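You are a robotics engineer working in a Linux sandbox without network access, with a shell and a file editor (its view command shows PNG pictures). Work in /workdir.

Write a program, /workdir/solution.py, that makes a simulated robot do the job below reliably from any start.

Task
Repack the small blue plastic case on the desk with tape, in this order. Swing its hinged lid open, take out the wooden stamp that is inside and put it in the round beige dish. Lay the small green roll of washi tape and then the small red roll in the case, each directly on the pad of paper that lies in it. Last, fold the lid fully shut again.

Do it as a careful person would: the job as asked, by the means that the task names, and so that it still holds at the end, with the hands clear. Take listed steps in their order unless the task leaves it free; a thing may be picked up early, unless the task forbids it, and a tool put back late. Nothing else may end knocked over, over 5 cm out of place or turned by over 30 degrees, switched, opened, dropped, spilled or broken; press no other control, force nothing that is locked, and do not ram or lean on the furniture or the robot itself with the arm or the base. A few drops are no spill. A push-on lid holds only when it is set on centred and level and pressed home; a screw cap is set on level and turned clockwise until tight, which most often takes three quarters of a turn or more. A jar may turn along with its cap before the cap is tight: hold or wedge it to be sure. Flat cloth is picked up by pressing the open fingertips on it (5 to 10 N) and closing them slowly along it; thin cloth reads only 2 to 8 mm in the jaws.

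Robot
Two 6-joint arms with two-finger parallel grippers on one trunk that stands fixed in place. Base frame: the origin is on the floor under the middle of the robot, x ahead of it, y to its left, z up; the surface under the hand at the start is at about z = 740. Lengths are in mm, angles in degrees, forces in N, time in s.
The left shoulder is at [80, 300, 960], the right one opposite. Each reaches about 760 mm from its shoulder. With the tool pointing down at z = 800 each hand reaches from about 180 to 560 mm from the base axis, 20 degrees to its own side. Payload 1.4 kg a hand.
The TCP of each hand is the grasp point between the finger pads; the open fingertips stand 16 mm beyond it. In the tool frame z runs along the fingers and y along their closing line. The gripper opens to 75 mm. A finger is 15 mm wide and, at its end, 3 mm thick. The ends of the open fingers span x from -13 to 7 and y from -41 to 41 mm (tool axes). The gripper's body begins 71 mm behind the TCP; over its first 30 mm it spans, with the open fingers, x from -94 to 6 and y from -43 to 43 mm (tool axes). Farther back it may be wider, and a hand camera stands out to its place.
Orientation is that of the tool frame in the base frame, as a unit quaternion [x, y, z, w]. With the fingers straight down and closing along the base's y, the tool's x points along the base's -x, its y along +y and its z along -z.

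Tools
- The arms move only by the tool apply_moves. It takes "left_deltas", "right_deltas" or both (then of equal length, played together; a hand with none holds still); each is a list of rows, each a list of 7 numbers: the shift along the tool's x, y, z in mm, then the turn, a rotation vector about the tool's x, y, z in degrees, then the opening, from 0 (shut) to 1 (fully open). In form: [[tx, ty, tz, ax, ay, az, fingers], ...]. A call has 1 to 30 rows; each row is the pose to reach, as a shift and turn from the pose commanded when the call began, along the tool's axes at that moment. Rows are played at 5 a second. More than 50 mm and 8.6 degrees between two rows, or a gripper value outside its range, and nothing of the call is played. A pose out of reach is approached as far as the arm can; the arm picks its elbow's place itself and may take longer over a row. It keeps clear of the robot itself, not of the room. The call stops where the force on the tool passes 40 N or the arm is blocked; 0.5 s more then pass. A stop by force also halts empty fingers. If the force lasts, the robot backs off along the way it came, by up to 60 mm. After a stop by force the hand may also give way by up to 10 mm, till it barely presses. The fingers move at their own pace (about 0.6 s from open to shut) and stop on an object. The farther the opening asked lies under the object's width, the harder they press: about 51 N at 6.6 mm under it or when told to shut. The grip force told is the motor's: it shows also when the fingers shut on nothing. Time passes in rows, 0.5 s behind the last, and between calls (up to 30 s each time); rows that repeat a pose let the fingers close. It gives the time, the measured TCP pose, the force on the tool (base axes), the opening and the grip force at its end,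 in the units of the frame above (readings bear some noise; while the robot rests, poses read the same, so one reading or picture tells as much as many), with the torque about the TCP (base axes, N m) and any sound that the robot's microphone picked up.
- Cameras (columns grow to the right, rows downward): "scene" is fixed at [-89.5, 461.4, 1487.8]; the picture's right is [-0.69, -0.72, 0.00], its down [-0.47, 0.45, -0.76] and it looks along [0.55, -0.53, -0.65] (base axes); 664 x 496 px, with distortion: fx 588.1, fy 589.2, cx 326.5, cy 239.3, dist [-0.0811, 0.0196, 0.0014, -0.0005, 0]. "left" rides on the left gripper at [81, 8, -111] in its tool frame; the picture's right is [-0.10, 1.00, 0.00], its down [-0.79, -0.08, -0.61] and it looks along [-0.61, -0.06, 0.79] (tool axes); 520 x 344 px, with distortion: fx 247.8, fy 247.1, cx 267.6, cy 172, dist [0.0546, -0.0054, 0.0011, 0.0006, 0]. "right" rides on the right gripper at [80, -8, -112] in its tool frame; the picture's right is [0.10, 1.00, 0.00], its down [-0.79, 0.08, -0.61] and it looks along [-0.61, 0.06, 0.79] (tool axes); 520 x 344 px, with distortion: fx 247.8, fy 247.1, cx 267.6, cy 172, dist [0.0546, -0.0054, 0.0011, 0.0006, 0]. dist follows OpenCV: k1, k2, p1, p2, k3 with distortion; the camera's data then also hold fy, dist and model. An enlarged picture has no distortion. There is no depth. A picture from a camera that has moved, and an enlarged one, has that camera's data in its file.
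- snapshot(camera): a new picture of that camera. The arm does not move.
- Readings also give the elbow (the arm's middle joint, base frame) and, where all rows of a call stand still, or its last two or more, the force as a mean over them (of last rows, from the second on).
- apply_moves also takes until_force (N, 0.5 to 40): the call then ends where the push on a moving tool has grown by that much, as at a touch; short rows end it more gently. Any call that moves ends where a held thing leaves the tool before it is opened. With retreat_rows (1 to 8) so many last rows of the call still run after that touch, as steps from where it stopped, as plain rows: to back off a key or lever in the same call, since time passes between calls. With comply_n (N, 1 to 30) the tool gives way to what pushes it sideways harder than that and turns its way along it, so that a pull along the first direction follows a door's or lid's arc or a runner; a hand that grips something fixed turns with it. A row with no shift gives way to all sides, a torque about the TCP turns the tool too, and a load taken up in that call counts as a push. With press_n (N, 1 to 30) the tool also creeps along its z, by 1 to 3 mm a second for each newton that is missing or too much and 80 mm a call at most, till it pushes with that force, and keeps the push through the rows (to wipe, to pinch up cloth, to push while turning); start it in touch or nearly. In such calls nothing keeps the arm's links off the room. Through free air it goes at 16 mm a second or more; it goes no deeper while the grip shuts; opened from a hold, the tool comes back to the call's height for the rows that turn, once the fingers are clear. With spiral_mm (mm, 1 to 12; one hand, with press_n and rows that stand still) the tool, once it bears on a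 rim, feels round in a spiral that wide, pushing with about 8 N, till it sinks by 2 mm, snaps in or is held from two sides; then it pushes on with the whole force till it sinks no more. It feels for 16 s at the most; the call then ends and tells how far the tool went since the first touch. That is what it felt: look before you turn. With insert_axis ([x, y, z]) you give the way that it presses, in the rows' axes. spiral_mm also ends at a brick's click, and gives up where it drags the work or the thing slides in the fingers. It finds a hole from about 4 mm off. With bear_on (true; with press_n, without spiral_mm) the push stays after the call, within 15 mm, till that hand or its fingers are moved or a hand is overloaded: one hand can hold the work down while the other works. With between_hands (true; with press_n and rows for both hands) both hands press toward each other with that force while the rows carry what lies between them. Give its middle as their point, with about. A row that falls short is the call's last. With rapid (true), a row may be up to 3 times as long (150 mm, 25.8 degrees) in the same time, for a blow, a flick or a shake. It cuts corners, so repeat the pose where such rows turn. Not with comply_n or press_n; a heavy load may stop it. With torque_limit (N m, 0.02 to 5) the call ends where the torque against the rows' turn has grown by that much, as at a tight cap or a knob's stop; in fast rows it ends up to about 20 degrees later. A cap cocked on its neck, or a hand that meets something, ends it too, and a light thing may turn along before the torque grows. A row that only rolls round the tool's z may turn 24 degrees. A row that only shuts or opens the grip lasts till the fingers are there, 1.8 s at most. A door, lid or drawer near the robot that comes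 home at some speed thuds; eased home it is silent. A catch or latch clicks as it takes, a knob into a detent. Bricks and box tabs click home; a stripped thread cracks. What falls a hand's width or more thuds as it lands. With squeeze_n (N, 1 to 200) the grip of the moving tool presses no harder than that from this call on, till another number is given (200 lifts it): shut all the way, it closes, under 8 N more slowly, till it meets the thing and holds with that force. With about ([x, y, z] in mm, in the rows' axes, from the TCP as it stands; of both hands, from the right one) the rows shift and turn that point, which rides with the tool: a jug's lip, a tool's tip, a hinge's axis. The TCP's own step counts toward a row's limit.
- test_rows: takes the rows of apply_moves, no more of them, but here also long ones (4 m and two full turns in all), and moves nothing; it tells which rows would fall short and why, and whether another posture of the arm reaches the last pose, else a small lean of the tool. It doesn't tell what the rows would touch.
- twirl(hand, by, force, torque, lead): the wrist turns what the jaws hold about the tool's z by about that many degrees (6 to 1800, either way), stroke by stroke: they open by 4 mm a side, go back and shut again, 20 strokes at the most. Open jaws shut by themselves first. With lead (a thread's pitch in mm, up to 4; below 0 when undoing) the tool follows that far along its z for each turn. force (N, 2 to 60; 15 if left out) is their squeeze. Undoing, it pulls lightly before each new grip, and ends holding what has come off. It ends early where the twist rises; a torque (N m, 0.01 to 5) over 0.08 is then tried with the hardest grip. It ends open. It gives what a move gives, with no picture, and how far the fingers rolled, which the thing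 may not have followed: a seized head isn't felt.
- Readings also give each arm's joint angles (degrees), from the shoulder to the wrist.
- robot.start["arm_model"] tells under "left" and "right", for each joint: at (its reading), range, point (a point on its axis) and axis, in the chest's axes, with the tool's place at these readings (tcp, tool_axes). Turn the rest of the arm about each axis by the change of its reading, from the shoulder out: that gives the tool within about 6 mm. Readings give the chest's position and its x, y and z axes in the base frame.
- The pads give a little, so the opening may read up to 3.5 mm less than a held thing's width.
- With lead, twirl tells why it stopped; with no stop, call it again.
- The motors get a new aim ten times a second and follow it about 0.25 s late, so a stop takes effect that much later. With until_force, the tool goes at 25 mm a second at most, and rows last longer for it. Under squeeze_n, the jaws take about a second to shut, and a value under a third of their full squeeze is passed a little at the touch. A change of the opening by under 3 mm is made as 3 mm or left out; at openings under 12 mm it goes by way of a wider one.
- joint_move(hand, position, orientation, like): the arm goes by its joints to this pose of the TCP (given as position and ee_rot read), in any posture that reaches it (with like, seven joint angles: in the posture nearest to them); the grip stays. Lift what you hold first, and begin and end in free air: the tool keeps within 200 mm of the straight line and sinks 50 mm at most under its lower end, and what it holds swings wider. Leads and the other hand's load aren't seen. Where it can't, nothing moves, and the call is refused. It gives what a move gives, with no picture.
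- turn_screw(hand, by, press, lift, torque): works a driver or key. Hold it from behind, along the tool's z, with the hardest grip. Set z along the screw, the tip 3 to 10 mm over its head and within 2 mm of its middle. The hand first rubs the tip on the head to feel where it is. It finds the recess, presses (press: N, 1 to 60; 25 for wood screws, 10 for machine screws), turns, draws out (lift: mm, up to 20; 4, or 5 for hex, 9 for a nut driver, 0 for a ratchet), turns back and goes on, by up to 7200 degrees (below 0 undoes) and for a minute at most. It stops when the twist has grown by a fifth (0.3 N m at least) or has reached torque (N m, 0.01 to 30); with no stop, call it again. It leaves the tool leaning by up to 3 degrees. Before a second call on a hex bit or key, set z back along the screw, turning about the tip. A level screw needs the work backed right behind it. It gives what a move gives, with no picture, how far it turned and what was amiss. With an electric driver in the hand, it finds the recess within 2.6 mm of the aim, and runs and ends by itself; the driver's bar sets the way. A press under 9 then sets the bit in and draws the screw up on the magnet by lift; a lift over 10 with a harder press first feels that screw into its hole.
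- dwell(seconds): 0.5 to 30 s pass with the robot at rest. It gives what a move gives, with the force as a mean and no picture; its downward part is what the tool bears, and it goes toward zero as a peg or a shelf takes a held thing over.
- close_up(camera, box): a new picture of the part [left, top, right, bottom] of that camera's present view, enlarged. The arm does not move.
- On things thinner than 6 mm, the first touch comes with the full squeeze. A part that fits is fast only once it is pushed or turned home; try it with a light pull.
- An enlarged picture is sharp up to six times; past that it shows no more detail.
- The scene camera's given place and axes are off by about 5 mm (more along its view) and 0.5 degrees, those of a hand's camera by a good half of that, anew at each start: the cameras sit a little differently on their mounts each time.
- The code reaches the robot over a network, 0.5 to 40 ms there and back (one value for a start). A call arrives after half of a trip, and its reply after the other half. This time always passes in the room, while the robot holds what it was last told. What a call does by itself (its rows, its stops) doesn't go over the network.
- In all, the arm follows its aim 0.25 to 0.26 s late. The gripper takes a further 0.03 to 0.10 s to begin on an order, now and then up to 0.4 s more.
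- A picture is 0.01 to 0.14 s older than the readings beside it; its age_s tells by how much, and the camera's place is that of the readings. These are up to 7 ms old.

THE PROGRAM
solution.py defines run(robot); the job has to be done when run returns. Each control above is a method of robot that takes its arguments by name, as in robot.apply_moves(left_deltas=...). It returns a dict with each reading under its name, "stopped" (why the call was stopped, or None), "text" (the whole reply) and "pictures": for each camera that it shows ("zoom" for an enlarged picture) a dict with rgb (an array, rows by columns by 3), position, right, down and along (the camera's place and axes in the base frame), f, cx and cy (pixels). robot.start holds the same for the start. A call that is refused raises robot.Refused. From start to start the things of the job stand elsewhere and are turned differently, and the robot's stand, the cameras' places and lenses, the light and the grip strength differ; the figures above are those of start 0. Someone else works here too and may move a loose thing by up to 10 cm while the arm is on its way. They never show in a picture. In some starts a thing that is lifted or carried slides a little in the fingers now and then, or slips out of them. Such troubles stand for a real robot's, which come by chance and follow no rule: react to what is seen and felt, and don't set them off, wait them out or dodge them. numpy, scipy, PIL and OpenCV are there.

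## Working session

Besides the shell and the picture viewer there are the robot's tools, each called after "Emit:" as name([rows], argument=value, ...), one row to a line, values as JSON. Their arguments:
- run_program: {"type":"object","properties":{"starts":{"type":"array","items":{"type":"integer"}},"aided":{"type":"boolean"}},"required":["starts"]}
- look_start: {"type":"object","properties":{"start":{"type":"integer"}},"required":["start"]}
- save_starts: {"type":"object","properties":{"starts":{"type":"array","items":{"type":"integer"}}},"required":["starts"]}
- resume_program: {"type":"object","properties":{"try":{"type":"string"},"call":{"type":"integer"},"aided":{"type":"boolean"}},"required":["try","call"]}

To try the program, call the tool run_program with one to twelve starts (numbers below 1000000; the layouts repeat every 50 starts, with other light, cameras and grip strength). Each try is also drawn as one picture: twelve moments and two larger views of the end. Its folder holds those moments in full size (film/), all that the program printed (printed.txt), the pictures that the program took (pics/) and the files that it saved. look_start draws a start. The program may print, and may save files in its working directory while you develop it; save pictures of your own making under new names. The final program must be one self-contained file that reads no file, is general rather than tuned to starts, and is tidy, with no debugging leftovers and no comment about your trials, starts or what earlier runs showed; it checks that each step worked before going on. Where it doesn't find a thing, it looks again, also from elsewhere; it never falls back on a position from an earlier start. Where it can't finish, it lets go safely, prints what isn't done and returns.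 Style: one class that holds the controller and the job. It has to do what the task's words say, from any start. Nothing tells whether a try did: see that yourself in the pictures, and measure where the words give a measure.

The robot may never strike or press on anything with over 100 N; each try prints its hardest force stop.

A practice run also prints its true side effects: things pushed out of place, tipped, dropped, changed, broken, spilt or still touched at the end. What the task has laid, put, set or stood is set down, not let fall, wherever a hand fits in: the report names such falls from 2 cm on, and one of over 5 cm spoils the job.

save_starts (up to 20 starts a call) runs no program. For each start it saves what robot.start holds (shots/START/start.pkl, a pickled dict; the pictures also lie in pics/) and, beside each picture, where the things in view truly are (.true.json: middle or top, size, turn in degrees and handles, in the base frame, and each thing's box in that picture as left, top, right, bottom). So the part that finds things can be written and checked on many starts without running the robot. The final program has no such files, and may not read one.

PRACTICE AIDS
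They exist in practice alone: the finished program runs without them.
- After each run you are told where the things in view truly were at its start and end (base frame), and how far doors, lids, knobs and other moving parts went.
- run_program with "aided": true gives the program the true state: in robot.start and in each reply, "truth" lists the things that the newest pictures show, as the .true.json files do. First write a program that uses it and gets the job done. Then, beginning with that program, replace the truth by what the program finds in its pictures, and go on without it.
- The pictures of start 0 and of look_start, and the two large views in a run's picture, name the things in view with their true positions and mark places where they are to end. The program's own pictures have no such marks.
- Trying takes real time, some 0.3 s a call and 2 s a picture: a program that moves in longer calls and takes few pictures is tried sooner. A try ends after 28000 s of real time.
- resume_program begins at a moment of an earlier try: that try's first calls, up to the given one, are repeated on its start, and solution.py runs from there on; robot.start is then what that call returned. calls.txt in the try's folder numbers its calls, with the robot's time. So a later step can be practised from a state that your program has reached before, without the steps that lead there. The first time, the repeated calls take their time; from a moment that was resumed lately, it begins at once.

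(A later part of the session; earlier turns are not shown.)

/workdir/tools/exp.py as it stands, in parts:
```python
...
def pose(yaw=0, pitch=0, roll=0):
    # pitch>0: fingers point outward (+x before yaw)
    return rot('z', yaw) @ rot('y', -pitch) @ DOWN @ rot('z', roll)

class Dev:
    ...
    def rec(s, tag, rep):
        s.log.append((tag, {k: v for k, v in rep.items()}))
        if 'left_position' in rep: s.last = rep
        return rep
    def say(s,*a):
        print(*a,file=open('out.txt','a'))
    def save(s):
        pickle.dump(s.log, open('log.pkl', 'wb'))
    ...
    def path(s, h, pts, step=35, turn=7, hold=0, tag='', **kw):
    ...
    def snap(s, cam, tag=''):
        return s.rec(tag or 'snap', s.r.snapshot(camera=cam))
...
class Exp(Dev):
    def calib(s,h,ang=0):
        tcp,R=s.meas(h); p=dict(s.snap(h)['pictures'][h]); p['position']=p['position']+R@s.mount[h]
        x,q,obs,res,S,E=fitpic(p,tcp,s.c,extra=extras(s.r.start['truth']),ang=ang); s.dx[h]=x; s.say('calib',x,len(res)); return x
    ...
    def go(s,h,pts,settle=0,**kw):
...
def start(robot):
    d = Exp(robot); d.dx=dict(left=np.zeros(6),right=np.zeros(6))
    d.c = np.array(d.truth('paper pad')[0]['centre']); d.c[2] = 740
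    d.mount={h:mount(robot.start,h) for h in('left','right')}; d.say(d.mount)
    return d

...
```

```bash
cd /workdir; ls; ls tools runs view | head -120; wc -l tools/*.py solution.py
```

```text
pics
runs
shots
solution.py
start0
tools
view
runs:
003_start9
004_start9
005_start9
006_start0
006_start21
006_start4
007_start0
008_start3
009_start3
010_start3
011_start3
012_start19
013_start19
014_start3
015_start3
016_start3
017_start7
018_start7
019_start19
019_start3
020_start1
020_start10
020_start12
020_start20
020_start5
020_start53
020_start69
020_start7
021_start5
022_start19
022_start5
023_start7
024_start7

tools:
base.py
bundle1.py
cfg.py
exp.py
exp2.py
fing.py
fingfit.py
fit1.py
geo.py
kin.py
mont.py
sheet.py
show.sh
stiff.py
summ.py

view:
a.png
all.pkl
m.png
m2.png
   60 tools/base.py
   33 tools/bundle1.py
   73 tools/cfg.py
  209 tools/exp.py
   30 tools/exp2.py
   18 tools/fing.py
   40 tools/fingfit.py
   98 tools/fit1.py
   24 tools/geo.py
   26 tools/kin.py
    9 tools/mont.py
   11 tools/sheet.py
   21 tools/stiff.py
   15 tools/summ.py
  272 solution.py
  939 total
```

```bash
cd /workdir; cat tools/exp.py; cat tools/exp2.py
```

```text
import numpy as np, pickle, cv2
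from scipy.spatial.transform import Rotation as Rot

DOWN = np.diag([-1.0, 1.0, -1.0])
def rot(axis, deg):
    return Rot.from_euler(axis, deg, degrees=True).as_matrix()
def pose(yaw=0, pitch=0, roll=0):
    # pitch>0: fingers point outward (+x before yaw)
    return rot('z', yaw) @ rot('y', -pitch) @ DOWN @ rot('z', roll)

class Dev:
    def __init__(s, robot):
        s.r = robot; s.last = robot.start; s.log = []
        s.cmd = {h: s.meas(h) for h in ('left', 'right')}
        s.grip = {h: min(1.0, s.last[h + '_width'] / 75) for h in ('left', 'right')}
        s.rec('start', robot.start)
    def rec(s, tag, rep):
        s.log.append((tag, {k: v for k, v in rep.items()}))
        if 'left_position' in rep: s.last = rep
        return rep
    def say(s,*a):
        print(*a,file=open('out.txt','a'))
    def save(s):
        pickle.dump(s.log, open('log.pkl', 'wb'))
    def meas(s, h):
        return np.array(s.last[h + '_position'], float), Rot.from_quat(s.last[h + '_ee_rot']).as_matrix()
    def path(s, h, pts, step=35, turn=7, hold=0, tag='', **kw):
        p0, R0 = s.cmd[h]; rows = []; p, R, g = p0, R0, s.grip[h]; poses = []
        for q in pts:
            p1 = np.array(q[0], float); R1 = q[1] if len(q) > 1 and q[1] is not None else R; g1 = q[2] if len(q) > 2 else g
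            rv = Rot.from_matrix(R.T @ R1).as_rotvec()
            n = max(1, int(np.ceil(np.linalg.norm(p1 - p) / step)), int(np.ceil(np.degrees(np.linalg.norm(rv)) / turn)))
            for i in range(1, n + 1):
                poses.append((p + (p1 - p) * i / n, R @ Rot.from_rotvec(rv * i / n).as_matrix(), g1))
            p, R, g = p1, R1, g1
        poses += [poses[-1]] * hold
        for i in range(0, len(poses), 30):
            p0, R0 = s.cmd[h]
            rows = [[*map(float, R0.T @ (p - p0)), *map(float, Rot.from_matrix(R0.T @ R).as_rotvec(degrees=True)), float(g)] for p, R, g in poses[i:i + 30]]
            rep = s.rec(tag or 'move', s.r.apply_moves(**{h + '_deltas': rows}, **kw))
            s.cmd[h] = poses[i:i + 30][-1][:2]; s.grip[h] = poses[i:i + 30][-1][2]
            s.log[-1][1]['cmd'] = dict(s.cmd)
            short=[l for l in rep['text'].split('\n') if 'out of reach' in l]
            if rep['stopped'] or short:
                s.say('STOPPED', rep['stopped'], short); s.cmd[h] = s.meas(h); break
        mp, mR = s.meas(h)
        s.say(tag, h[0], rep['t'], 'cmd', p.round(0), 'err', (mp - p).round(1), 'F', rep[h + '_force'], 'w', rep[h + '_width'], rep[h + '_grip_force'], s.lid(), *s.sound(rep))
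        return rep
    def sound(s, rep):
        return [l for l in rep['text'].split('\n') if not l.split(':')[0].startswith(('left', 'right', 'chest', 't'))]
    def lid(s):
        for t in s.last.get('truth', []):
            if t['name'].endswith('case lid'): return f"lid {t['now']} {t['pivot']} {t['axis']}"
    def snap(s, cam, tag=''):
        return s.rec(tag or 'snap', s.r.snapshot(camera=cam))
    def zoom(s, cam, box, tag=''):
        return s.rec(tag or 'zoom', s.r.close_up(camera=cam, box=[int(b) for b in box]))
    def truth(s, name):
        for tag, rep in s.log[::-1]:
            L = [t for t in rep.get('truth', []) if t['name'].endswith(name)]
            if L: return L
import numpy as np, cv2, pickle
from scipy.spatial.transform import Rotation as Rot
np.set_printoptions(precision=2,suppress=True,linewidth=200)
def K(p): return np.array([[p['f'],0,p['cx']],[0,p.get('fy',p['f']),p['cy']],[0,0,1.]])
def D(p): return np.array(p.get('dist',np.zeros(5)),float)
def Rc(p): return Rot.from_matrix(np.array([p['right'],p['down'],p['along']]).T).as_matrix()
def rays(p,uv):
    n=cv2.undistortPoints(np.array(uv,float).reshape(-1,1,2),K(p),D(p)).reshape(-1,2)
    return np.c_[n,np.ones(len(n))]@Rc(p).T
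def onz(p,uv,z):
    r=rays(p,uv); return p['position']+r*((z-p['position'][2])/r[:,2])[:,None]
def onx(p,uv,x):
    r=rays(p,uv); return p['position']+r*((x-p['position'][0])/r[:,0])[:,None]
def proj(p,X):
    c=(np.array(X,float).reshape(-1,3)-p['position'])@Rc(p)
    return cv2.projectPoints(c,np.zeros(3),np.zeros(3),K(p),D(p))[0].reshape(-1,2)
def pics(run):
    L=pickle.load(open(f'runs/{run}/log.pkl','rb'))
    return L
def pnp(p,X,uv):
    R=Rc(p).T; rv=cv2.Rodrigues(R)[0]; tv=(-R@p['position']).reshape(3,1)
    ok,rv,tv=cv2.solvePnP(np.array(X,float),np.array(uv,float),K(p),D(p),rv.copy(),tv.copy(),True)
    R=cv2.Rodrigues(rv)[0]; q=dict(p); q['position']=(-R.T@tv).ravel(); q['right'],q['down'],q['along']=R
    return q
from scipy.optimize import least_squares
from scipy.ndimage import map_coordinates, gaussian_filter
def rrect(a,b,r,z,n=5):
    P=[]
    for sx,sy,t0 in((1,1,0),(-1,1,90),(-1,-1,180),(1,-1,270)):
        for t in np.radians(np.linspace(t0,t0+90,n)): P.append([sx*(a-r)+r*np.cos(t),sy*(b-r)+r*np.sin(t),z])
    return np.array(P)
def rect(x0,x1,y0,y1,z): return np.array([[x0,y0,z],[x1,y0,z],[x1,y1,z],[x0,y1,z]],float)
def circ(r,z,n=32):
    t=np.linspace(0,2*np.pi,n,endpoint=False); return np.c_[r*np.cos(t),r*np.sin(t),np.full(n,z)]
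M0=dict(la=69.5,lb=79.5,lz0=56,lz1=59,ta=70,tb=79.7,ba=69.6,bb=79.7,r=11.5,bz=0.,labx=-70.1,labw=45.8,lz_lo=15.4,lz_hi=36.5)
def case_parts(m,ang=0):
    lid=np.vstack([rect(-m['la'],m['la'],-m['lb'],m['lb'],z) for z in(m['lz0'],m['lz1'])])
    lid=(lid-[72,0,57])@Rot.from_euler('y',ang,degrees=True).as_matrix().T+[72,0,57]
    body=np.vstack([rrect(m['ta'],m['tb'],m['r'],56),rrect(m['ba'],m['bb'],m['r'],m['bz'])])
    lab=np.array([[m['labx'],s*m['labw'],z] for s,z in((-1,m['lz_lo']),(1,m['lz_lo']),(1,m['lz_hi']),(-1,m['lz_hi']))])
    return [lid,body,lab]
def pj(p,X):
    c=(X-p['position'])@p['R']; z=np.maximum(c[:,2],5); x,y=c[:,0]/z,c[:,1]/z; k1,k2,p1,p2,_=D(p); r=np.minimum(x*x+y*y,3); g=1+k1*r+k2*r*r
    return np.c_[p['f']*(x*g+2*p1*x*y+p2*(r+2*x*x))+p['cx'],p.get('fy',p['f'])*(y*g+p1*(r+2*y*y)+2*p2*x*y)+p['cy']]
def outline(p,parts,k,others,step=4):
    X=parts[k]; c=(X-p['position'])@p['R']
    if c[:,2].min()<10: return None
    n=(c[:,:2]/c[:,2:]*p['f']).astype(np.float32); idx=cv2.convexHull(n,returnPoints=False).ravel()
    I,Jj,T=[],[],[]
    for i,j in zip(idx,np.roll(idx,-1)):
        L=np.linalg.norm(n[i]-n[j]); m=int(L/step+0.7)
        for t in (np.arange(m)+.5)/max(m,1):
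            if L>20 and min(t,1-t)*L<3: continue
            I.append(i);Jj.append(j);T.append(t)
    I,Jj,T=np.array(I,int),np.array(Jj,int),np.array(T)
    if len(T)==0: return None
    S=X[I]*(1-T[:,None])+X[Jj]*T[:,None]; u=pj(p,S); d=pj(p,S+(X[Jj]-X[I])*.01)-u
    nn=np.c_[d[:,1],-d[:,0]]; nn/=np.linalg.norm(nn,axis=1)[:,None]+1e-12
    keep=np.ones(len(u),bool); cs=(S-p['position'])@p['R']; ns=cs[:,:2]/cs[:,2:]*p['f']
    for o in others:
        c=(parts[o]-p['position'])@p['R']; h=cv2.convexHull((c[:,:2]/np.maximum(c[:,2:],5)*p['f']).astype(np.float32))
        keep&=np.array([cv2.pointPolygonTest(h,(float(a),float(b)),True)<(-0.0 if o>k else -1.5)+(1.0 if o>k else 0) for a,b in ns])
    return I[keep],Jj[keep],T[keep],u[keep],nn[keep]
def search(F,V,u,n,w,thr,dark):
    s=np.arange(-w-2,w+2.1,.5); P=u[:,None]+n[:,None]*s[None,:,None]; H,W=F.shape
    f=map_coordinates(F,[P[...,1],P[...,0]],order=1,mode='nearest'); g=f[:,:-4]-f[:,4:]; ss=s[2:-2]
    k=np.argmax(g*np.exp(-.5*(ss/w)**2),1).clip(1,g.shape[1]-2); r=np.arange(len(k)); a,b,c=g[r,k-1],g[r,k],g[r,k+1]
    off=ss[k]+.25*np.clip((a-c)/(a-2*b+c-1e-9),-2,2); q=u+n*off[:,None]
    o=q+3*n; v=map_coordinates(V,[o[:,1],o[:,0]],order=1,mode='nearest')
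    ok=(b>thr)&(q[:,0]>3)&(q[:,0]<W-4)&(q[:,1]>3)&(q[:,1]<H-4)&(v>dark)
    return q,ok
def feats(p):
    im=gaussian_filter(p['rgb'].astype(np.float32),(.7,.7,0)); V=im.max(2)
    flat=im.reshape(-1,3); sat=(flat.max(1)-flat.min(1))/(flat.max(1)+1); sel=(flat.max(1)>120)&(sat<.25)&(flat.max(1)<250)
    w=np.median(flat[sel],0); im=im/w
    R,G,B=im[...,0],im[...,1],im[...,2]
    return dict(blue=B-R,red=R-G,green=G-(R+B)/2,dish=R-B),im.mean(2)
def moved(p,tcp,x):
    r=Rot.from_rotvec(np.radians(x[3:6])).as_matrix(); q=dict(p); q['R']=r@p['R']; q['position']=tcp+x[:3]+r@(p['position']-tcp); return q
def fitpic(p,tcp,c,m=M0,extra=(),ang=0):
    p=dict(p); p['R']=Rc(p); F,V=feats(p); x=np.zeros(6)
    parts=[a+c for a in case_parts(m,ang)]+[e[1] for e in extra]
    spec=[(0,[1],F['blue']),(1,[0],F['blue']),(2,[],-F['blue'])]+[(3+i,[0,1],F[e[0]]) for i,e in enumerate(extra)]
    for w in (25,18,10,6,3,2):
        q=moved(p,tcp,x); obs=[]
        for k,oth,f in spec:
            if k==2 and (w>6 or q['position'][0]>c[0]-130): continue
            o=outline(q,parts,k,oth)
            if o is None or len(o[0])==0: continue
            I,J,T,u,n=o; e,ok=search(f,V,u,n,w,.06,.5); obs.append((k,I[ok],J[ok],T[ok],e[ok],n[ok]))
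        S=np.vstack([parts[k][I]*(1-T[:,None])+parts[k][J]*T[:,None] for k,I,J,T,e,n in obs]); E=np.vstack([o[4] for o in obs]); N=np.vstack([o[5] for o in obs])
        x=least_squares(lambda x:np.r_[((pj(moved(p,tcp,x),S)-E)*N).sum(1),x[:3]/10*w/2,x[3:]/4*w/2],x,loss='cauchy',f_scale=w/4).x
    q=moved(p,tcp,x); res=((pj(q,S)-E)*N).sum(1)
    return x,q,obs,res,S,E
def draw(p,q,S,E,sc=2):
    im=cv2.resize(p['rgb'][:,:,::-1],None,fx=sc,fy=sc,interpolation=cv2.INTER_CUBIC)
    for a in E: cv2.circle(im,tuple(((a+.5)*sc).astype(int)),2,(0,255,255),-1)
    for a in pj(q,S): cv2.circle(im,tuple(((a+.5)*sc).astype(int)),1,(0,0,255),-1)
    return im
def extras(T):
    ex=[]
    for t in T:
        c=np.array([*t['centre'][:2],740.])
        if t['name']=='washi tape':
            for col in('red','green'): ex.append((col,np.vstack([circ(24,0),circ(24,15)])+c))
    return ex

class Exp(Dev):
    def calib(s,h,ang=0):
        tcp,R=s.meas(h); p=dict(s.snap(h)['pictures'][h]); p['position']=p['position']+R@s.mount[h]
        x,q,obs,res,S,E=fitpic(p,tcp,s.c,extra=extras(s.r.start['truth']),ang=ang); s.dx[h]=x; s.say('calib',x,len(res)); return x
    def read(s,h,p,R):
        return s.c+p-s.dx[h][:3], Rot.from_rotvec(-np.radians(s.dx[h][3:])).as_matrix()@R
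    def go(s,h,pts,settle=0,**kw):
        P=[(*s.read(h,np.array(q[0],float),q[1]),*q[2:]) for q in pts]
        kw.setdefault('hold',1)
        r=s.path(h,P,**kw)
        for i in range(settle):
            e=P[-1][0]-s.meas(h)[0]
            if np.linalg.norm(e)<1.5: break
            r=s.path(h,[(s.cmd[h][0]+e,s.cmd[h][1])],hold=1,tag='settle')
        s.say('      at',(s.meas(h)[0]+s.dx[h][:3]-s.c).round(1),'want',np.round(pts[-1][0],1))
        return r
def onlid(a,r,n=0):
    a=np.radians(a); return np.array([72-r*np.cos(a)+n*np.sin(a),0,57+r*np.sin(a)+n*np.cos(a)])

def turned(a,p,R):
    r=rot('y',a); return r@(np.array(p,float)-[72,0,57])+[72,0,57], r@R
def start(robot):
    d = Exp(robot); d.dx=dict(left=np.zeros(6),right=np.zeros(6))
    d.c = np.array(d.truth('paper pad')[0]['centre']); d.c[2] = 740
    d.mount={h:mount(robot.start,h) for h in('left','right')}; d.say(d.mount)
    return d

def mount(d,h):
    p=dict(d['pictures'][h]); R=Rot.from_quat(d[h+'_ee_rot']).as_matrix(); t=np.array(d[h+'_position'])
    p['R']=R.T@Rc(p); p['position']=R.T@(p['position']-t); F=-gaussian_filter(p['rgb'].astype(np.float32).max(2),.7)/255
    S=[];Dn=[];G=[]
    for sg in(1,-1):
        P=np.array([[6.3,5.2,0],[5.9,2.7,16],[5.9,0,16],[-5.3,0,16],[-22.3,0,-4]]); P[:,1]=sg*(P[:,1]+d[h+'_width']/2)
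        for i,n in enumerate((8,2,5,10)):
            for t in np.linspace(.15,.85,n) if n>2 else (.35,.65): S.append(P[i]*(1-t)+P[i+1]*t); Dn.append(P[i+1]-P[i]); G.append(-sg)
    S,Dn,G=map(np.array,(S,Dn,G)); x=np.zeros(3)
    for w in(16,12,8,4,2):
        u=pj(p,S-x); dd=pj(p,S-x+.01*Dn)-u; n=np.c_[dd[:,1],-dd[:,0]]*G[:,None]; n/=np.linalg.norm(n,axis=1)[:,None]
        e,ok=search(F,np.ones_like(F),u,n,w,.08,0)
        x=least_squares(lambda x:np.r_[((pj(p,S-x)-e)*n).sum(1)[ok],x*w/16],x,loss='cauchy',f_scale=w/4).x
    return x

JI=[0,1,3,4,5,6]
KP=np.array([80,80,80,10,10,10.])
def fk(m,q):
    R=np.eye(3); t=np.zeros(3); P=[];A=[]
    for j,a in zip(JI,q):
        ax=np.array(m['axis'][j]); ax=ax/np.linalg.norm(ax); p=np.array(m['point'][j])
        P.append(R@p+t); A.append(R@ax)
        r=Rot.from_rotvec(ax*np.radians(a-m['at'][j])).as_matrix(); t=R@(p-r@p)+t; R=R@r
    T=Rot.from_matrix(np.array(m['tool_axes']).T).as_matrix(); p=R@np.array(m['tcp'])+t
    A=np.array(A); Jm=np.r_[np.cross(A,p-np.array(P)).T/1000,A.T]
    return p+[0,0,960],R@T,Jm
def loaded(d,h,p,R,F,M=(0,0,0),q=None):
    m=d.r.start['arm_model'][h]; q=np.array(d.last[h+'_joint angles'])[JI] if q is None else q
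    for i in range(8):
        a,A,Jm=fk(m,q); q=q+np.degrees(np.linalg.solve(Jm,np.r_[(p-a)/1000,Rot.from_matrix(R@A.T).as_rotvec()]))
    a,A,Jm=fk(m,q); b,B,_=fk(m,q+np.degrees(Jm.T@np.r_[F,M]/KP))
    return p+b-a,B@A.T@R
def both(d,targets,n=4,hold=1,tag='both',**kw):
    args={}
    for h,(p,R,g) in targets.items():
        p0,R0=d.cmd[h]; rv=Rot.from_matrix(R0.T@R).as_rotvec(degrees=True); t=R0.T@(p-p0)
        args[h+'_deltas']=[[*map(float,t*k/n),*map(float,rv*k/n),float(g)] for k in list(range(1,n+1))+[n]*hold]
    rep=d.rec(tag,d.r.apply_moves(**args,**kw))
    for h,(p,R,g) in targets.items(): d.cmd[h]=(p,R); d.grip[h]=g
    d.log[-1][1]['cmd']=dict(d.cmd)
    d.say(tag,rep['t'],rep['stopped'],d.lid(),*d.sound(rep))
    for h in targets:
        d.say('    ',h[0],(d.meas(h)[0]+d.dx[h][:3]-d.c).round(1),'F',rep[h+'_force'],'M',rep[h+'_moment'],'w',rep[h+'_width'],'cmd-meas',(d.cmd[h][0]-d.meas(h)[0]).round(0),Rot.from_matrix(d.cmd[h][1]@d.meas(h)[1].T).as_rotvec(degrees=True).round(1))
    return rep
```

```bash
cd /workdir; cat tools/cfg.py tools/kin.py tools/sheet.py; tail -40 runs/024_start7/solution.py; cat start0/pics/000_scene.true.json 2>/dev/null | head -c 3000; ls start0/pics shots/0 shots/0/pics
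```

```text
import numpy as np, sys
sys.path.insert(0,'/workdir/tools')
from kin import *
from scipy.optimize import linprog, minimize
from scipy.spatial import ConvexHull, cKDTree
KP=np.array([80,80,80,10,10,10.])
def jac(h,q):
    m=M[h]; R=np.eye(3); t=np.zeros(3); P=[];A=[]
    for j,a in zip(J,q):
        ax=np.array(m['axis'][j]); ax=ax/np.linalg.norm(ax); p=np.array(m['point'][j])
        P.append(R@p+t); A.append(R@ax)
        r=Rot.from_rotvec(ax*np.radians(a-m['at'][j])).as_matrix(); t=R@(p-r@p)+t; R=R@r
    p=R@np.array(m['tcp'])+t; A=np.array(A)
    return np.r_[np.cross(A,p-np.array(P)).T/1000,A.T]
def box(x,y,z): return np.array([[a,b,c] for a in x for b in y for c in z],float)
def hand(w):
    parts=[]
    for s in(1,-1):
        a=np.array([[-5.3,0,16],[5.9,0,16],[-5.3,3,16],[5.9,3,16],[6.3,5.2,0],[6.3,0,0],[-22.3,0,-4],[-22.3,5.5,-4]])
        b=np.array([[6.3,5.2,0],[6.3,0,0],[-22.3,0,-4],[-22.3,5.5,-4],[3,0,-60],[0,32,-55],[0,32,-64],[-70,0,-60],[-86,32,-55],[-86,32,-64],[-86,0,-64]])
        for v in(a,b):
            v=v.copy(); v[:,1]=s*(v[:,1]+w/2); parts.append(v)
    y=max(w/2+32,58-w/2)
    parts.append(box((-80,-8),(-y,y),(-72,-62)))
    parts.append(box((-94,6),(-43,43),(-85,-71)))
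    t=np.linspace(0,2*np.pi,10,endpoint=False)
    parts.append(np.vstack([np.c_[-44+36*np.cos(t),36*np.sin(t),np.full(10,z)] for z in(-85,-225)]))
    al=np.array([-.61,0,.79]); dn=np.array([-.79,0,-.61])
    parts.append(np.array([np.array([81,0,-111])+al*a+dn*b+[0,c,0] for a in(3,-26) for b in(-22,22) for c in(-26,26)]))
    parts.append(box((-10,70),(-18,18),(-145,-120)))
    return parts
def gjk(A,B):
    D=(A[:,None]-B[None]).reshape(-1,3); from scipy.optimize import nnls
    x,_=nnls(np.r_[D.T,1e4*np.ones((1,len(D)))],np.r_[0,0,0,1e4]); return np.linalg.norm(D.T@x)
def place(parts,p,R): return [v@R.T+p for v in parts]
def dist(A,B):
    best=(1e9,0,0)
    for i,a in enumerate(A):
        for j,b in enumerate(B):
            if np.linalg.norm(np.maximum(0,np.maximum(a.min(0)-b.max(0),b.min(0)-a.max(0))))>best[0]: continue
            d=gjk(a,b)
            if d<best[0]: best=(round(d,1),i,j)
    return best
def defl(h,c,p,R,F,Mo):
    q,e=ik(h,p+c,R); Jm=jac(h,q); q2=q+np.degrees(Jm.T@np.r_[F,Mo]/KP); a,_=fk(h,q2)
    lo,hi=np.array([M[h]['range'][j] for j in J]).T
    return e,np.linalg.norm(a-p-c),min((q2-lo).min(),(hi-q2).min()),a
def evalc(Ro,Rh,A,w,n,L=10,ratio=1.4,corner=-5.3,side=1,cases=((435,-30),(435,70),(510,-30),(510,70)),verbose=True):
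    tab=np.array([-74,0,57.5]); po=np.array([-70.5,0,53])-Ro@[-5.3,0,16]; ph=A-Rh@[corner,side*w/2,16]
    O=place(hand(39),po,Ro); H=place(hand(w),ph,Rh)
    cl=min(dist(O,H),dist([o+[0,0,15] for o in O],H))
    case=[np.vstack([box((-70,70),(-68.5,68.5),(0,56)),box((-58.5,58.5),(-80,80),(0,56)),box((-66.6,66.6),(-76.6,76.6),(0,56))]),box((-69.5,69.5),(-79.5,79.5),(56,64))]
    k=0 if side>0 else 2
    cB=dist(H[2-k:4-k]+H[4:],case)[0]; cA=dist(H[k:k+2],case[1:])[0]
    low=min(v[:,2].min() for v in H[4:])
    D=L-1; P=ratio*D; Fh=P*np.array(n,float)+[0,0,-D]; Fo=-P*np.array(n,float)+[0,0,L]
    Mt=-np.cross(A-tab,Fh)/1000+np.array([A[1]*2.5,0,0])/1000*-1; Mt[1]=0
    pad=np.hypot(Fo[0]/2+Mt[2]/.04,Fo[2]/2-Mt[0]/.04)
    out=[]
    for cx,cy in cases:
        c=np.array([cx,cy,740.])
        a=defl('left',c,po,Ro,Fo,Mt+np.cross(tab-po,Fo)/1000); b=defl('right',c,ph,Rh,Fh,np.cross(A-ph,Fh)/1000)
        out.append(f'[{a[0]:.0f} {a[1]:.0f} {a[2]:.0f} x{a[3][0]:.0f}|{b[0]:.0f} {b[1]:.0f} {b[2]:.0f}]')
    g=np.degrees(np.arccos(-side*Rh[:,1]@n))
    return f'clear {cl} B {cB} A {cA} low {low:.0f} graze {g:.0f} pad {pad:.0f} '+' '.join(out)
if __name__=='__main__':
    print('015',evalc(rot('x',-5)@pose(0,35),rot('y',-10)@pose(62,46),np.array([-70,-58,38.]),75,[1,0,0]))
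    for po in(10,20,35,50):
        for yaw,pit,ln,yh in((62,46,10,-58),(60,54,0,-52),(66,54,0,-55),(72,54,0,-60),(66,54,10,-55),(72,50,15,-60),(55,54,0,-45)):
            print(po,yaw,pit,ln,yh,evalc(pose(0,po),rot('y',-ln)@pose(yaw,pit),np.array([-70,yh,44.]),75,[1,0,0]))
    for po in(20,35):
        for yaw,pit,ln,w in((25,46,0,75),(25,40,15,75),(10,30,30,75),(0,20,40,60)):
            print('side',po,yaw,pit,ln,evalc(pose(0,po),rot('x',ln)@pose(yaw,pit),np.array([-56,-80,44.]),w,[0,1,0],side=-1))
import numpy as np, pickle
from scipy.spatial.transform import Rotation as Rot
from scipy.optimize import least_squares
np.set_printoptions(precision=1,suppress=True,linewidth=200)
M=pickle.load(open('/workdir/shots/0/start.pkl','rb'))['arm_model']
J=[0,1,3,4,5,6]
DOWN = np.diag([-1.0, 1.0, -1.0])
def rot(a,d): return Rot.from_euler(a,d,degrees=True).as_matrix()
def pose(yaw=0,pitch=0,roll=0): return rot('z',yaw)@rot('y',-pitch)@DOWN@rot('z',roll)
def fk(h,q,m=None,pts=False):
    m=m or M[h]; R=np.eye(3); t=np.zeros(3); P=[]
    for j,a in zip(J,q):
        ax=np.array(m['axis'][j]); ax=ax/np.linalg.norm(ax); p=np.array(m['point'][j])
        P.append(R@p+t+[0,0,960])
        r=Rot.from_rotvec(ax*np.radians(a-m['at'][j])).as_matrix()
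        t=R@(p-r@p)+t; R=R@r
    T=Rot.from_matrix(np.array(m['tool_axes']).T).as_matrix()
    if pts: return np.array(P)
    return R@np.array(m['tcp'])+t+[0,0,960],R@T
def ik(h,p,R,q0=None):
    m=M[h]; lo,hi=np.array([m['range'][j] for j in J]).T
    q0=np.array([m['at'][j] for j in J]) if q0 is None else np.clip(q0,lo+.1,hi-.1)
    def f(q):
        a,B=fk(h,q); return np.r_[a-p,200*Rot.from_matrix(B@R.T).as_rotvec()]
    s=least_squares(f,q0,bounds=(lo,hi))
    return s.x,np.linalg.norm(s.fun)
import cv2,numpy as np,sys
# sheet.py out cols W files...
out,cols,W=sys.argv[1],int(sys.argv[2]),int(sys.argv[3])
ims=[]
for f in sys.argv[4:]:
    im=cv2.imread(f); H=int(W*0.75)
    s=min(W/im.shape[1],H/im.shape[0]); im=cv2.resize(im,None,fx=s,fy=s,interpolation=cv2.INTER_AREA if s<1 else cv2.INTER_CUBIC)
    c=np.zeros((H,W,3),np.uint8); c[:im.shape[0],:im.shape[1]]=im[:H,:W]
    cv2.putText(c,f.split('/')[-1][:-4],(5,20),0,0.6,(0,0,255),2); ims.append(c)
while len(ims)%cols: ims.append(np.zeros_like(ims[0]))
cv2.imwrite(out,np.vstack([np.hstack(ims[i:i+cols]) for i in range(0,len(ims),cols)]))
    rep=d.rec(tag,d.r.apply_moves(**args,**kw))
    for h,(p,R,g) in targets.items(): d.cmd[h]=(p,R); d.grip[h]=g
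    d.log[-1][1]['cmd']=dict(d.cmd)
    d.say(tag,rep['t'],rep['stopped'],d.lid(),*d.sound(rep))
    for h in targets:
        d.say('    ',h[0],(d.meas(h)[0]+d.dx[h][:3]-d.c).round(1),'F',rep[h+'_force'],'M',rep[h+'_moment'],'w',rep[h+'_width'],'cmd-meas',(d.cmd[h][0]-d.meas(h)[0]).round(0),Rot.from_matrix(d.cmd[h][1]@d.meas(h)[1].T).as_rotvec(degrees=True).round(1))
    return rep
def run(robot):
    d=start(robot); h='left'
    d.go(h,[([-115,50,130],pose(-15,25))],hold=2); d.calib(h)
    Rl=rot('x',-35)@pose(-30,15)
    d.go(h,[([-20,110,90],Rl,0)],hold=1); d.go(h,[(np.array([0,86,2])-16*Rl[:,2],Rl,0)],hold=2,settle=1,step=20)
    p,Q=d.meas(h); d.path(h,[loaded(d,h,p+[0,0,-2],Q,np.array([0,-8,-22.]),np.cross(.016*Q[:,2],[0,-8,-22.]))],hold=2,step=10)
    h='right'
    d.go(h,[([-115,-50,130],pose(15,25))],hold=2); d.calib(h)
    def where():
        d.snap(h); t=d.truth('case lid')[0]; return np.array(t['pivot'])-[72,0,57]
    def trial(name,R,V,at,g,dirn):
        V=np.array(V,float); tc=lambda z:np.array([*at,59+z])-R@V
        d.go(h,[(tc(25)-20*dirn,R,g)],hold=1); r=d.go(h,[(tc(25),R,g)],hold=3,step=8); out=[f"free {np.round(r['right_mean force'],1)}"]
        for N in(6,11):
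            d.go(h,[(tc(12),R,g)],hold=0); d.go(h,[(tc(3),R,g)],hold=2,settle=1,step=15)
            p,Q=d.meas(h); p=p+[0,0,-3]; F=np.array([0,0,-N]); pc,Rc_=loaded(d,h,p,Q,F,np.cross(Q@V/1000,F))
            r=d.path(h,[(pc,Rc_)],hold=3,step=10); p1=d.meas(h)[0]; out.append(f'| N{N}')
            for a in range(3,16,2):
                F=np.array([0,0,-N])+a*dirn
                r=d.path(h,[loaded(d,h,p,Q,F,np.cross(Q@V/1000,F))],hold=3,step=8)
                m=(d.meas(h)[0]-p1)@dirn; f=r['right_mean force']; out.append(f'{a}:{m:.0f}({-np.dot(f,dirn):.1f}/{f[2]:.1f})')
                if m>7+1.2*a or r['stopped']: break
            c=where(); out.append(f'case {(c-d.c)[:2]}'); d.c=c
            d.path(h,[(d.meas(h)[0]+[0,0,12],Q)],hold=0)
        d.say('FR',name,*out)
    Y=np.array([0,1.,0])
    trial('p5 closed',pose(0,5),[0,0,16],(0,-55),0,Y)
    trial('p35 closed',pose(0,35),[-5,0,16],(0,-55),0,Y)
    trial('lean20 closed',rot('x',20)@pose(0,5),[0,-3,16],(0,-55),0,Y)
    trial('lean50 closed',rot('x',50)@pose(0,5),[0,-3,16],(0,-55),0,Y)
    trial('lean35 p25 closed',rot('x',35)@pose(0,25),[-5,-3,16],(0,-55),0,Y)
    trial('inner35',rot('x',35)@pose(0,5),[0,37.5,16],(0,-68),1,Y)
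    d.save()
shots/0:
pics
start.pkl

shots/0/pics:
000_left.json
000_left.png
000_left.true.json
000_right.json
000_right.png
000_right.true.json
000_scene.json
000_scene.png
000_scene.true.json

start0/pics:
000_left.json
000_left.png
000_right.json
000_right.png
000_scene.json
000_scene.png
```

View /workdir/start0/pics/000_scene.png

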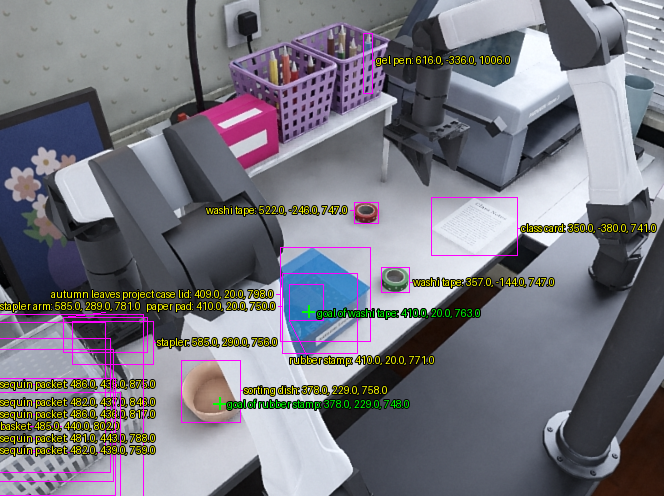

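```bash
cd /workdir; cat tools/exp.py tools/exp2.py > solution.py; cat >> solution.py <<'EOF'
def run(robot):
    d=start(robot); h='right'
    d.go(h,[([-115,-50,130],pose(15,25))],hold=2); d.calib(h)
    rolls=[np.array(t['centre'])-d.c for t in robot.start['truth'] if t['name']=='washi tape']; d.say(rolls)
    r=min(rolls,key=lambda a:abs(a[1])); R=pose(0,0)
    d.go(h,[([r[0],r[1],80],R,0)],hold=2); d.go(h,[([r[0],r[1],40],R,0)],hold=2,settle=2); d.snap(h)
    d.go(h,[([r[0],r[1],20],R,0)],hold=2,settle=1)
    p,Q=d.cmd[h]
    for g in(.2,.3,.34,.38,.42,.46,.6):
        d.path(h,[(p,Q,g)],hold=2,tag=f'open {g*75:.0f}')
    d.snap(h)
    d.path(h,[(p,Q,0)],hold=3); d.path(h,[(p+[0,0,80],Q,0)],hold=1)
    R=pose(10,15)
    d.go(h,[([60,-130,80],R,0)],hold=1); d.go(h,[([60,-130,20],R,0)],hold=2,settle=1)
    for i in range(4):
        rep=d.rec('press',robot.apply_moves(right_deltas=[[0,0,0,0,0,0,0]]*15,press_n=30,bear_on=True))
        d.say(rep['text'])
    rep=d.rec('dwell',robot.dwell(seconds=1)); d.say(rep['text'])
    rep=d.rec('open',robot.apply_moves(right_deltas=[[0,0,0,0,0,0,0.2]]*5,press_n=30,bear_on=True)); d.say(rep['text'])
    rep=d.rec('up',robot.apply_moves(right_deltas=[[0,0,-30,0,0,0,0.2],[0,0,-60,0,0,0,0.2],[0,0,-60,0,0,0,0.2]])); d.say(rep['text'])
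    d.save()
EOF
python3 - <<'EOF'
import json,glob,numpy as np
for s in range(30):
    T={}
    rolls=[]
    for cam in('scene','left','right'):
        for t in json.load(open(f'/workdir/shots/{s}/pics/000_{cam}.true.json')) if True else []:
            if isinstance(t,dict):
                if t['name']=='washi tape':
                    if t['centre'] not in rolls: rolls.append(t['centre'])
                else: T[t['name']]=t
    c=np.array(T['paper pad']['centre'])
    print(s,c[:2],'dish',(np.array(T['sorting dish']['centre'])-c)[:2] if 'sorting dish' in T else None,'rolls',[(np.array(r)-c)[:2] for r in rolls])
EOF
```

```text
Traceback (most recent call last):
  File "<stdin>", line 11, in <module>
KeyError: 'paper pad'
```

Emit:
run_program(starts=[0], aided=true)

```text
start 0: the program ran to its end; ended at 62 s after 28 calls; force stops 0; side effects: coloured pencil was pushed out of place; picture: runs/025_start0/film.png
truly, at the start (base frame, mm): autumn leaves project case lid middle [409.0, 20.0, 798.0], turned to -0.0 degrees (shut 0.0, open 170.0); rubber stamp middle [410.0, 20.0, 771.0], turned -180.0 degrees; sorting dish middle [378.0, 229.0, 758.0], turned -152.0 degrees; washi tape middle [357.0, -144.0, 747.0], turned 161.0 degrees; paper pad middle [410.0, 20.0, 750.0], turned -90.0 degrees; washi tape middle [522.0, -246.0, 747.0], turned 97.0 degrees; sequin packet middle [486.0, 435.0, 875.0], turned 179.0 degrees; sequin packet middle [482.0, 437.0, 846.0], turned 180.0 degrees; class card middle [350.0, -380.0, 741.0], turned -180.0 degrees; sequin packet middle [486.0, 436.0, 817.0], turned 178.0 degrees; basket middle [485.0, 440.0, 802.0], turned -90.0 degrees; sequin packet middle [481.0, 443.0, 788.0], turned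 -179.0 degrees; sequin packet middle [482.0, 439.0, 759.0], turned -178.0 degrees; stapler arm middle [585.0, 289.0, 781.0], turned to -0.0 degrees (shut 0.0, open 9.0); stapler middle [585.0, 290.0, 756.0], turned -100.0 degrees; gel pen middle [616.0, -336.0, 1006.0], turned -177.0 degrees
truly, at the end (base frame, mm): autumn leaves project case lid middle [409.0, 20.0, 798.0], turned to -0.0 degrees (shut 0.0, open 170.0); rubber stamp middle [410.0, 20.0, 771.0], turned -180.0 degrees; sorting dish middle [378.0, 229.0, 758.0], turned -152.0 degrees; washi tape middle [362.0, -140.0, 747.0], turned 164.0 degrees; paper pad middle [410.0, 20.0, 750.0], turned -90.0 degrees; washi tape middle [522.0, -246.0, 747.0], turned 97.0 degrees; project case middle [410.0, 20.0, 768.0], turned -90.0 degrees; sequin packet middle [486.0, 435.0, 875.0], turned 179.0 degrees; sequin packet middle [482.0, 437.0, 846.0], turned 180.0 degrees; sequin packet middle [486.0, 436.0, 817.0], turned 178.0 degrees; basket middle [485.0, 440.0, 802.0], turned -90.0 degrees; sequin packet middle [481.0, 443.0, 788.0], turned -179.0 degrees; sequin packet middle [482.0, 439.0, 759.0], turned -178.0 degrees; stapler arm middle [585.0, 289.0, 781.0], turned to -0.0 degrees (shut 0.0, open 9.0); stapler middle [585.0, 290.0, 756.0], turned -100.0 degrees; pen cup middle [610.0, 155.0, 890.0], turned 180.0 degrees
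truly, parts that move: autumn leaves project case lid turns from 0 (shut) to 170 (open) degrees: -0 at the start, -0 to -0 on the way, -0 at the end; stapler arm turns from 0 (shut) to 9 (open) degrees: -0 at the start, -0 to -0 on the way, -0 at the end
```

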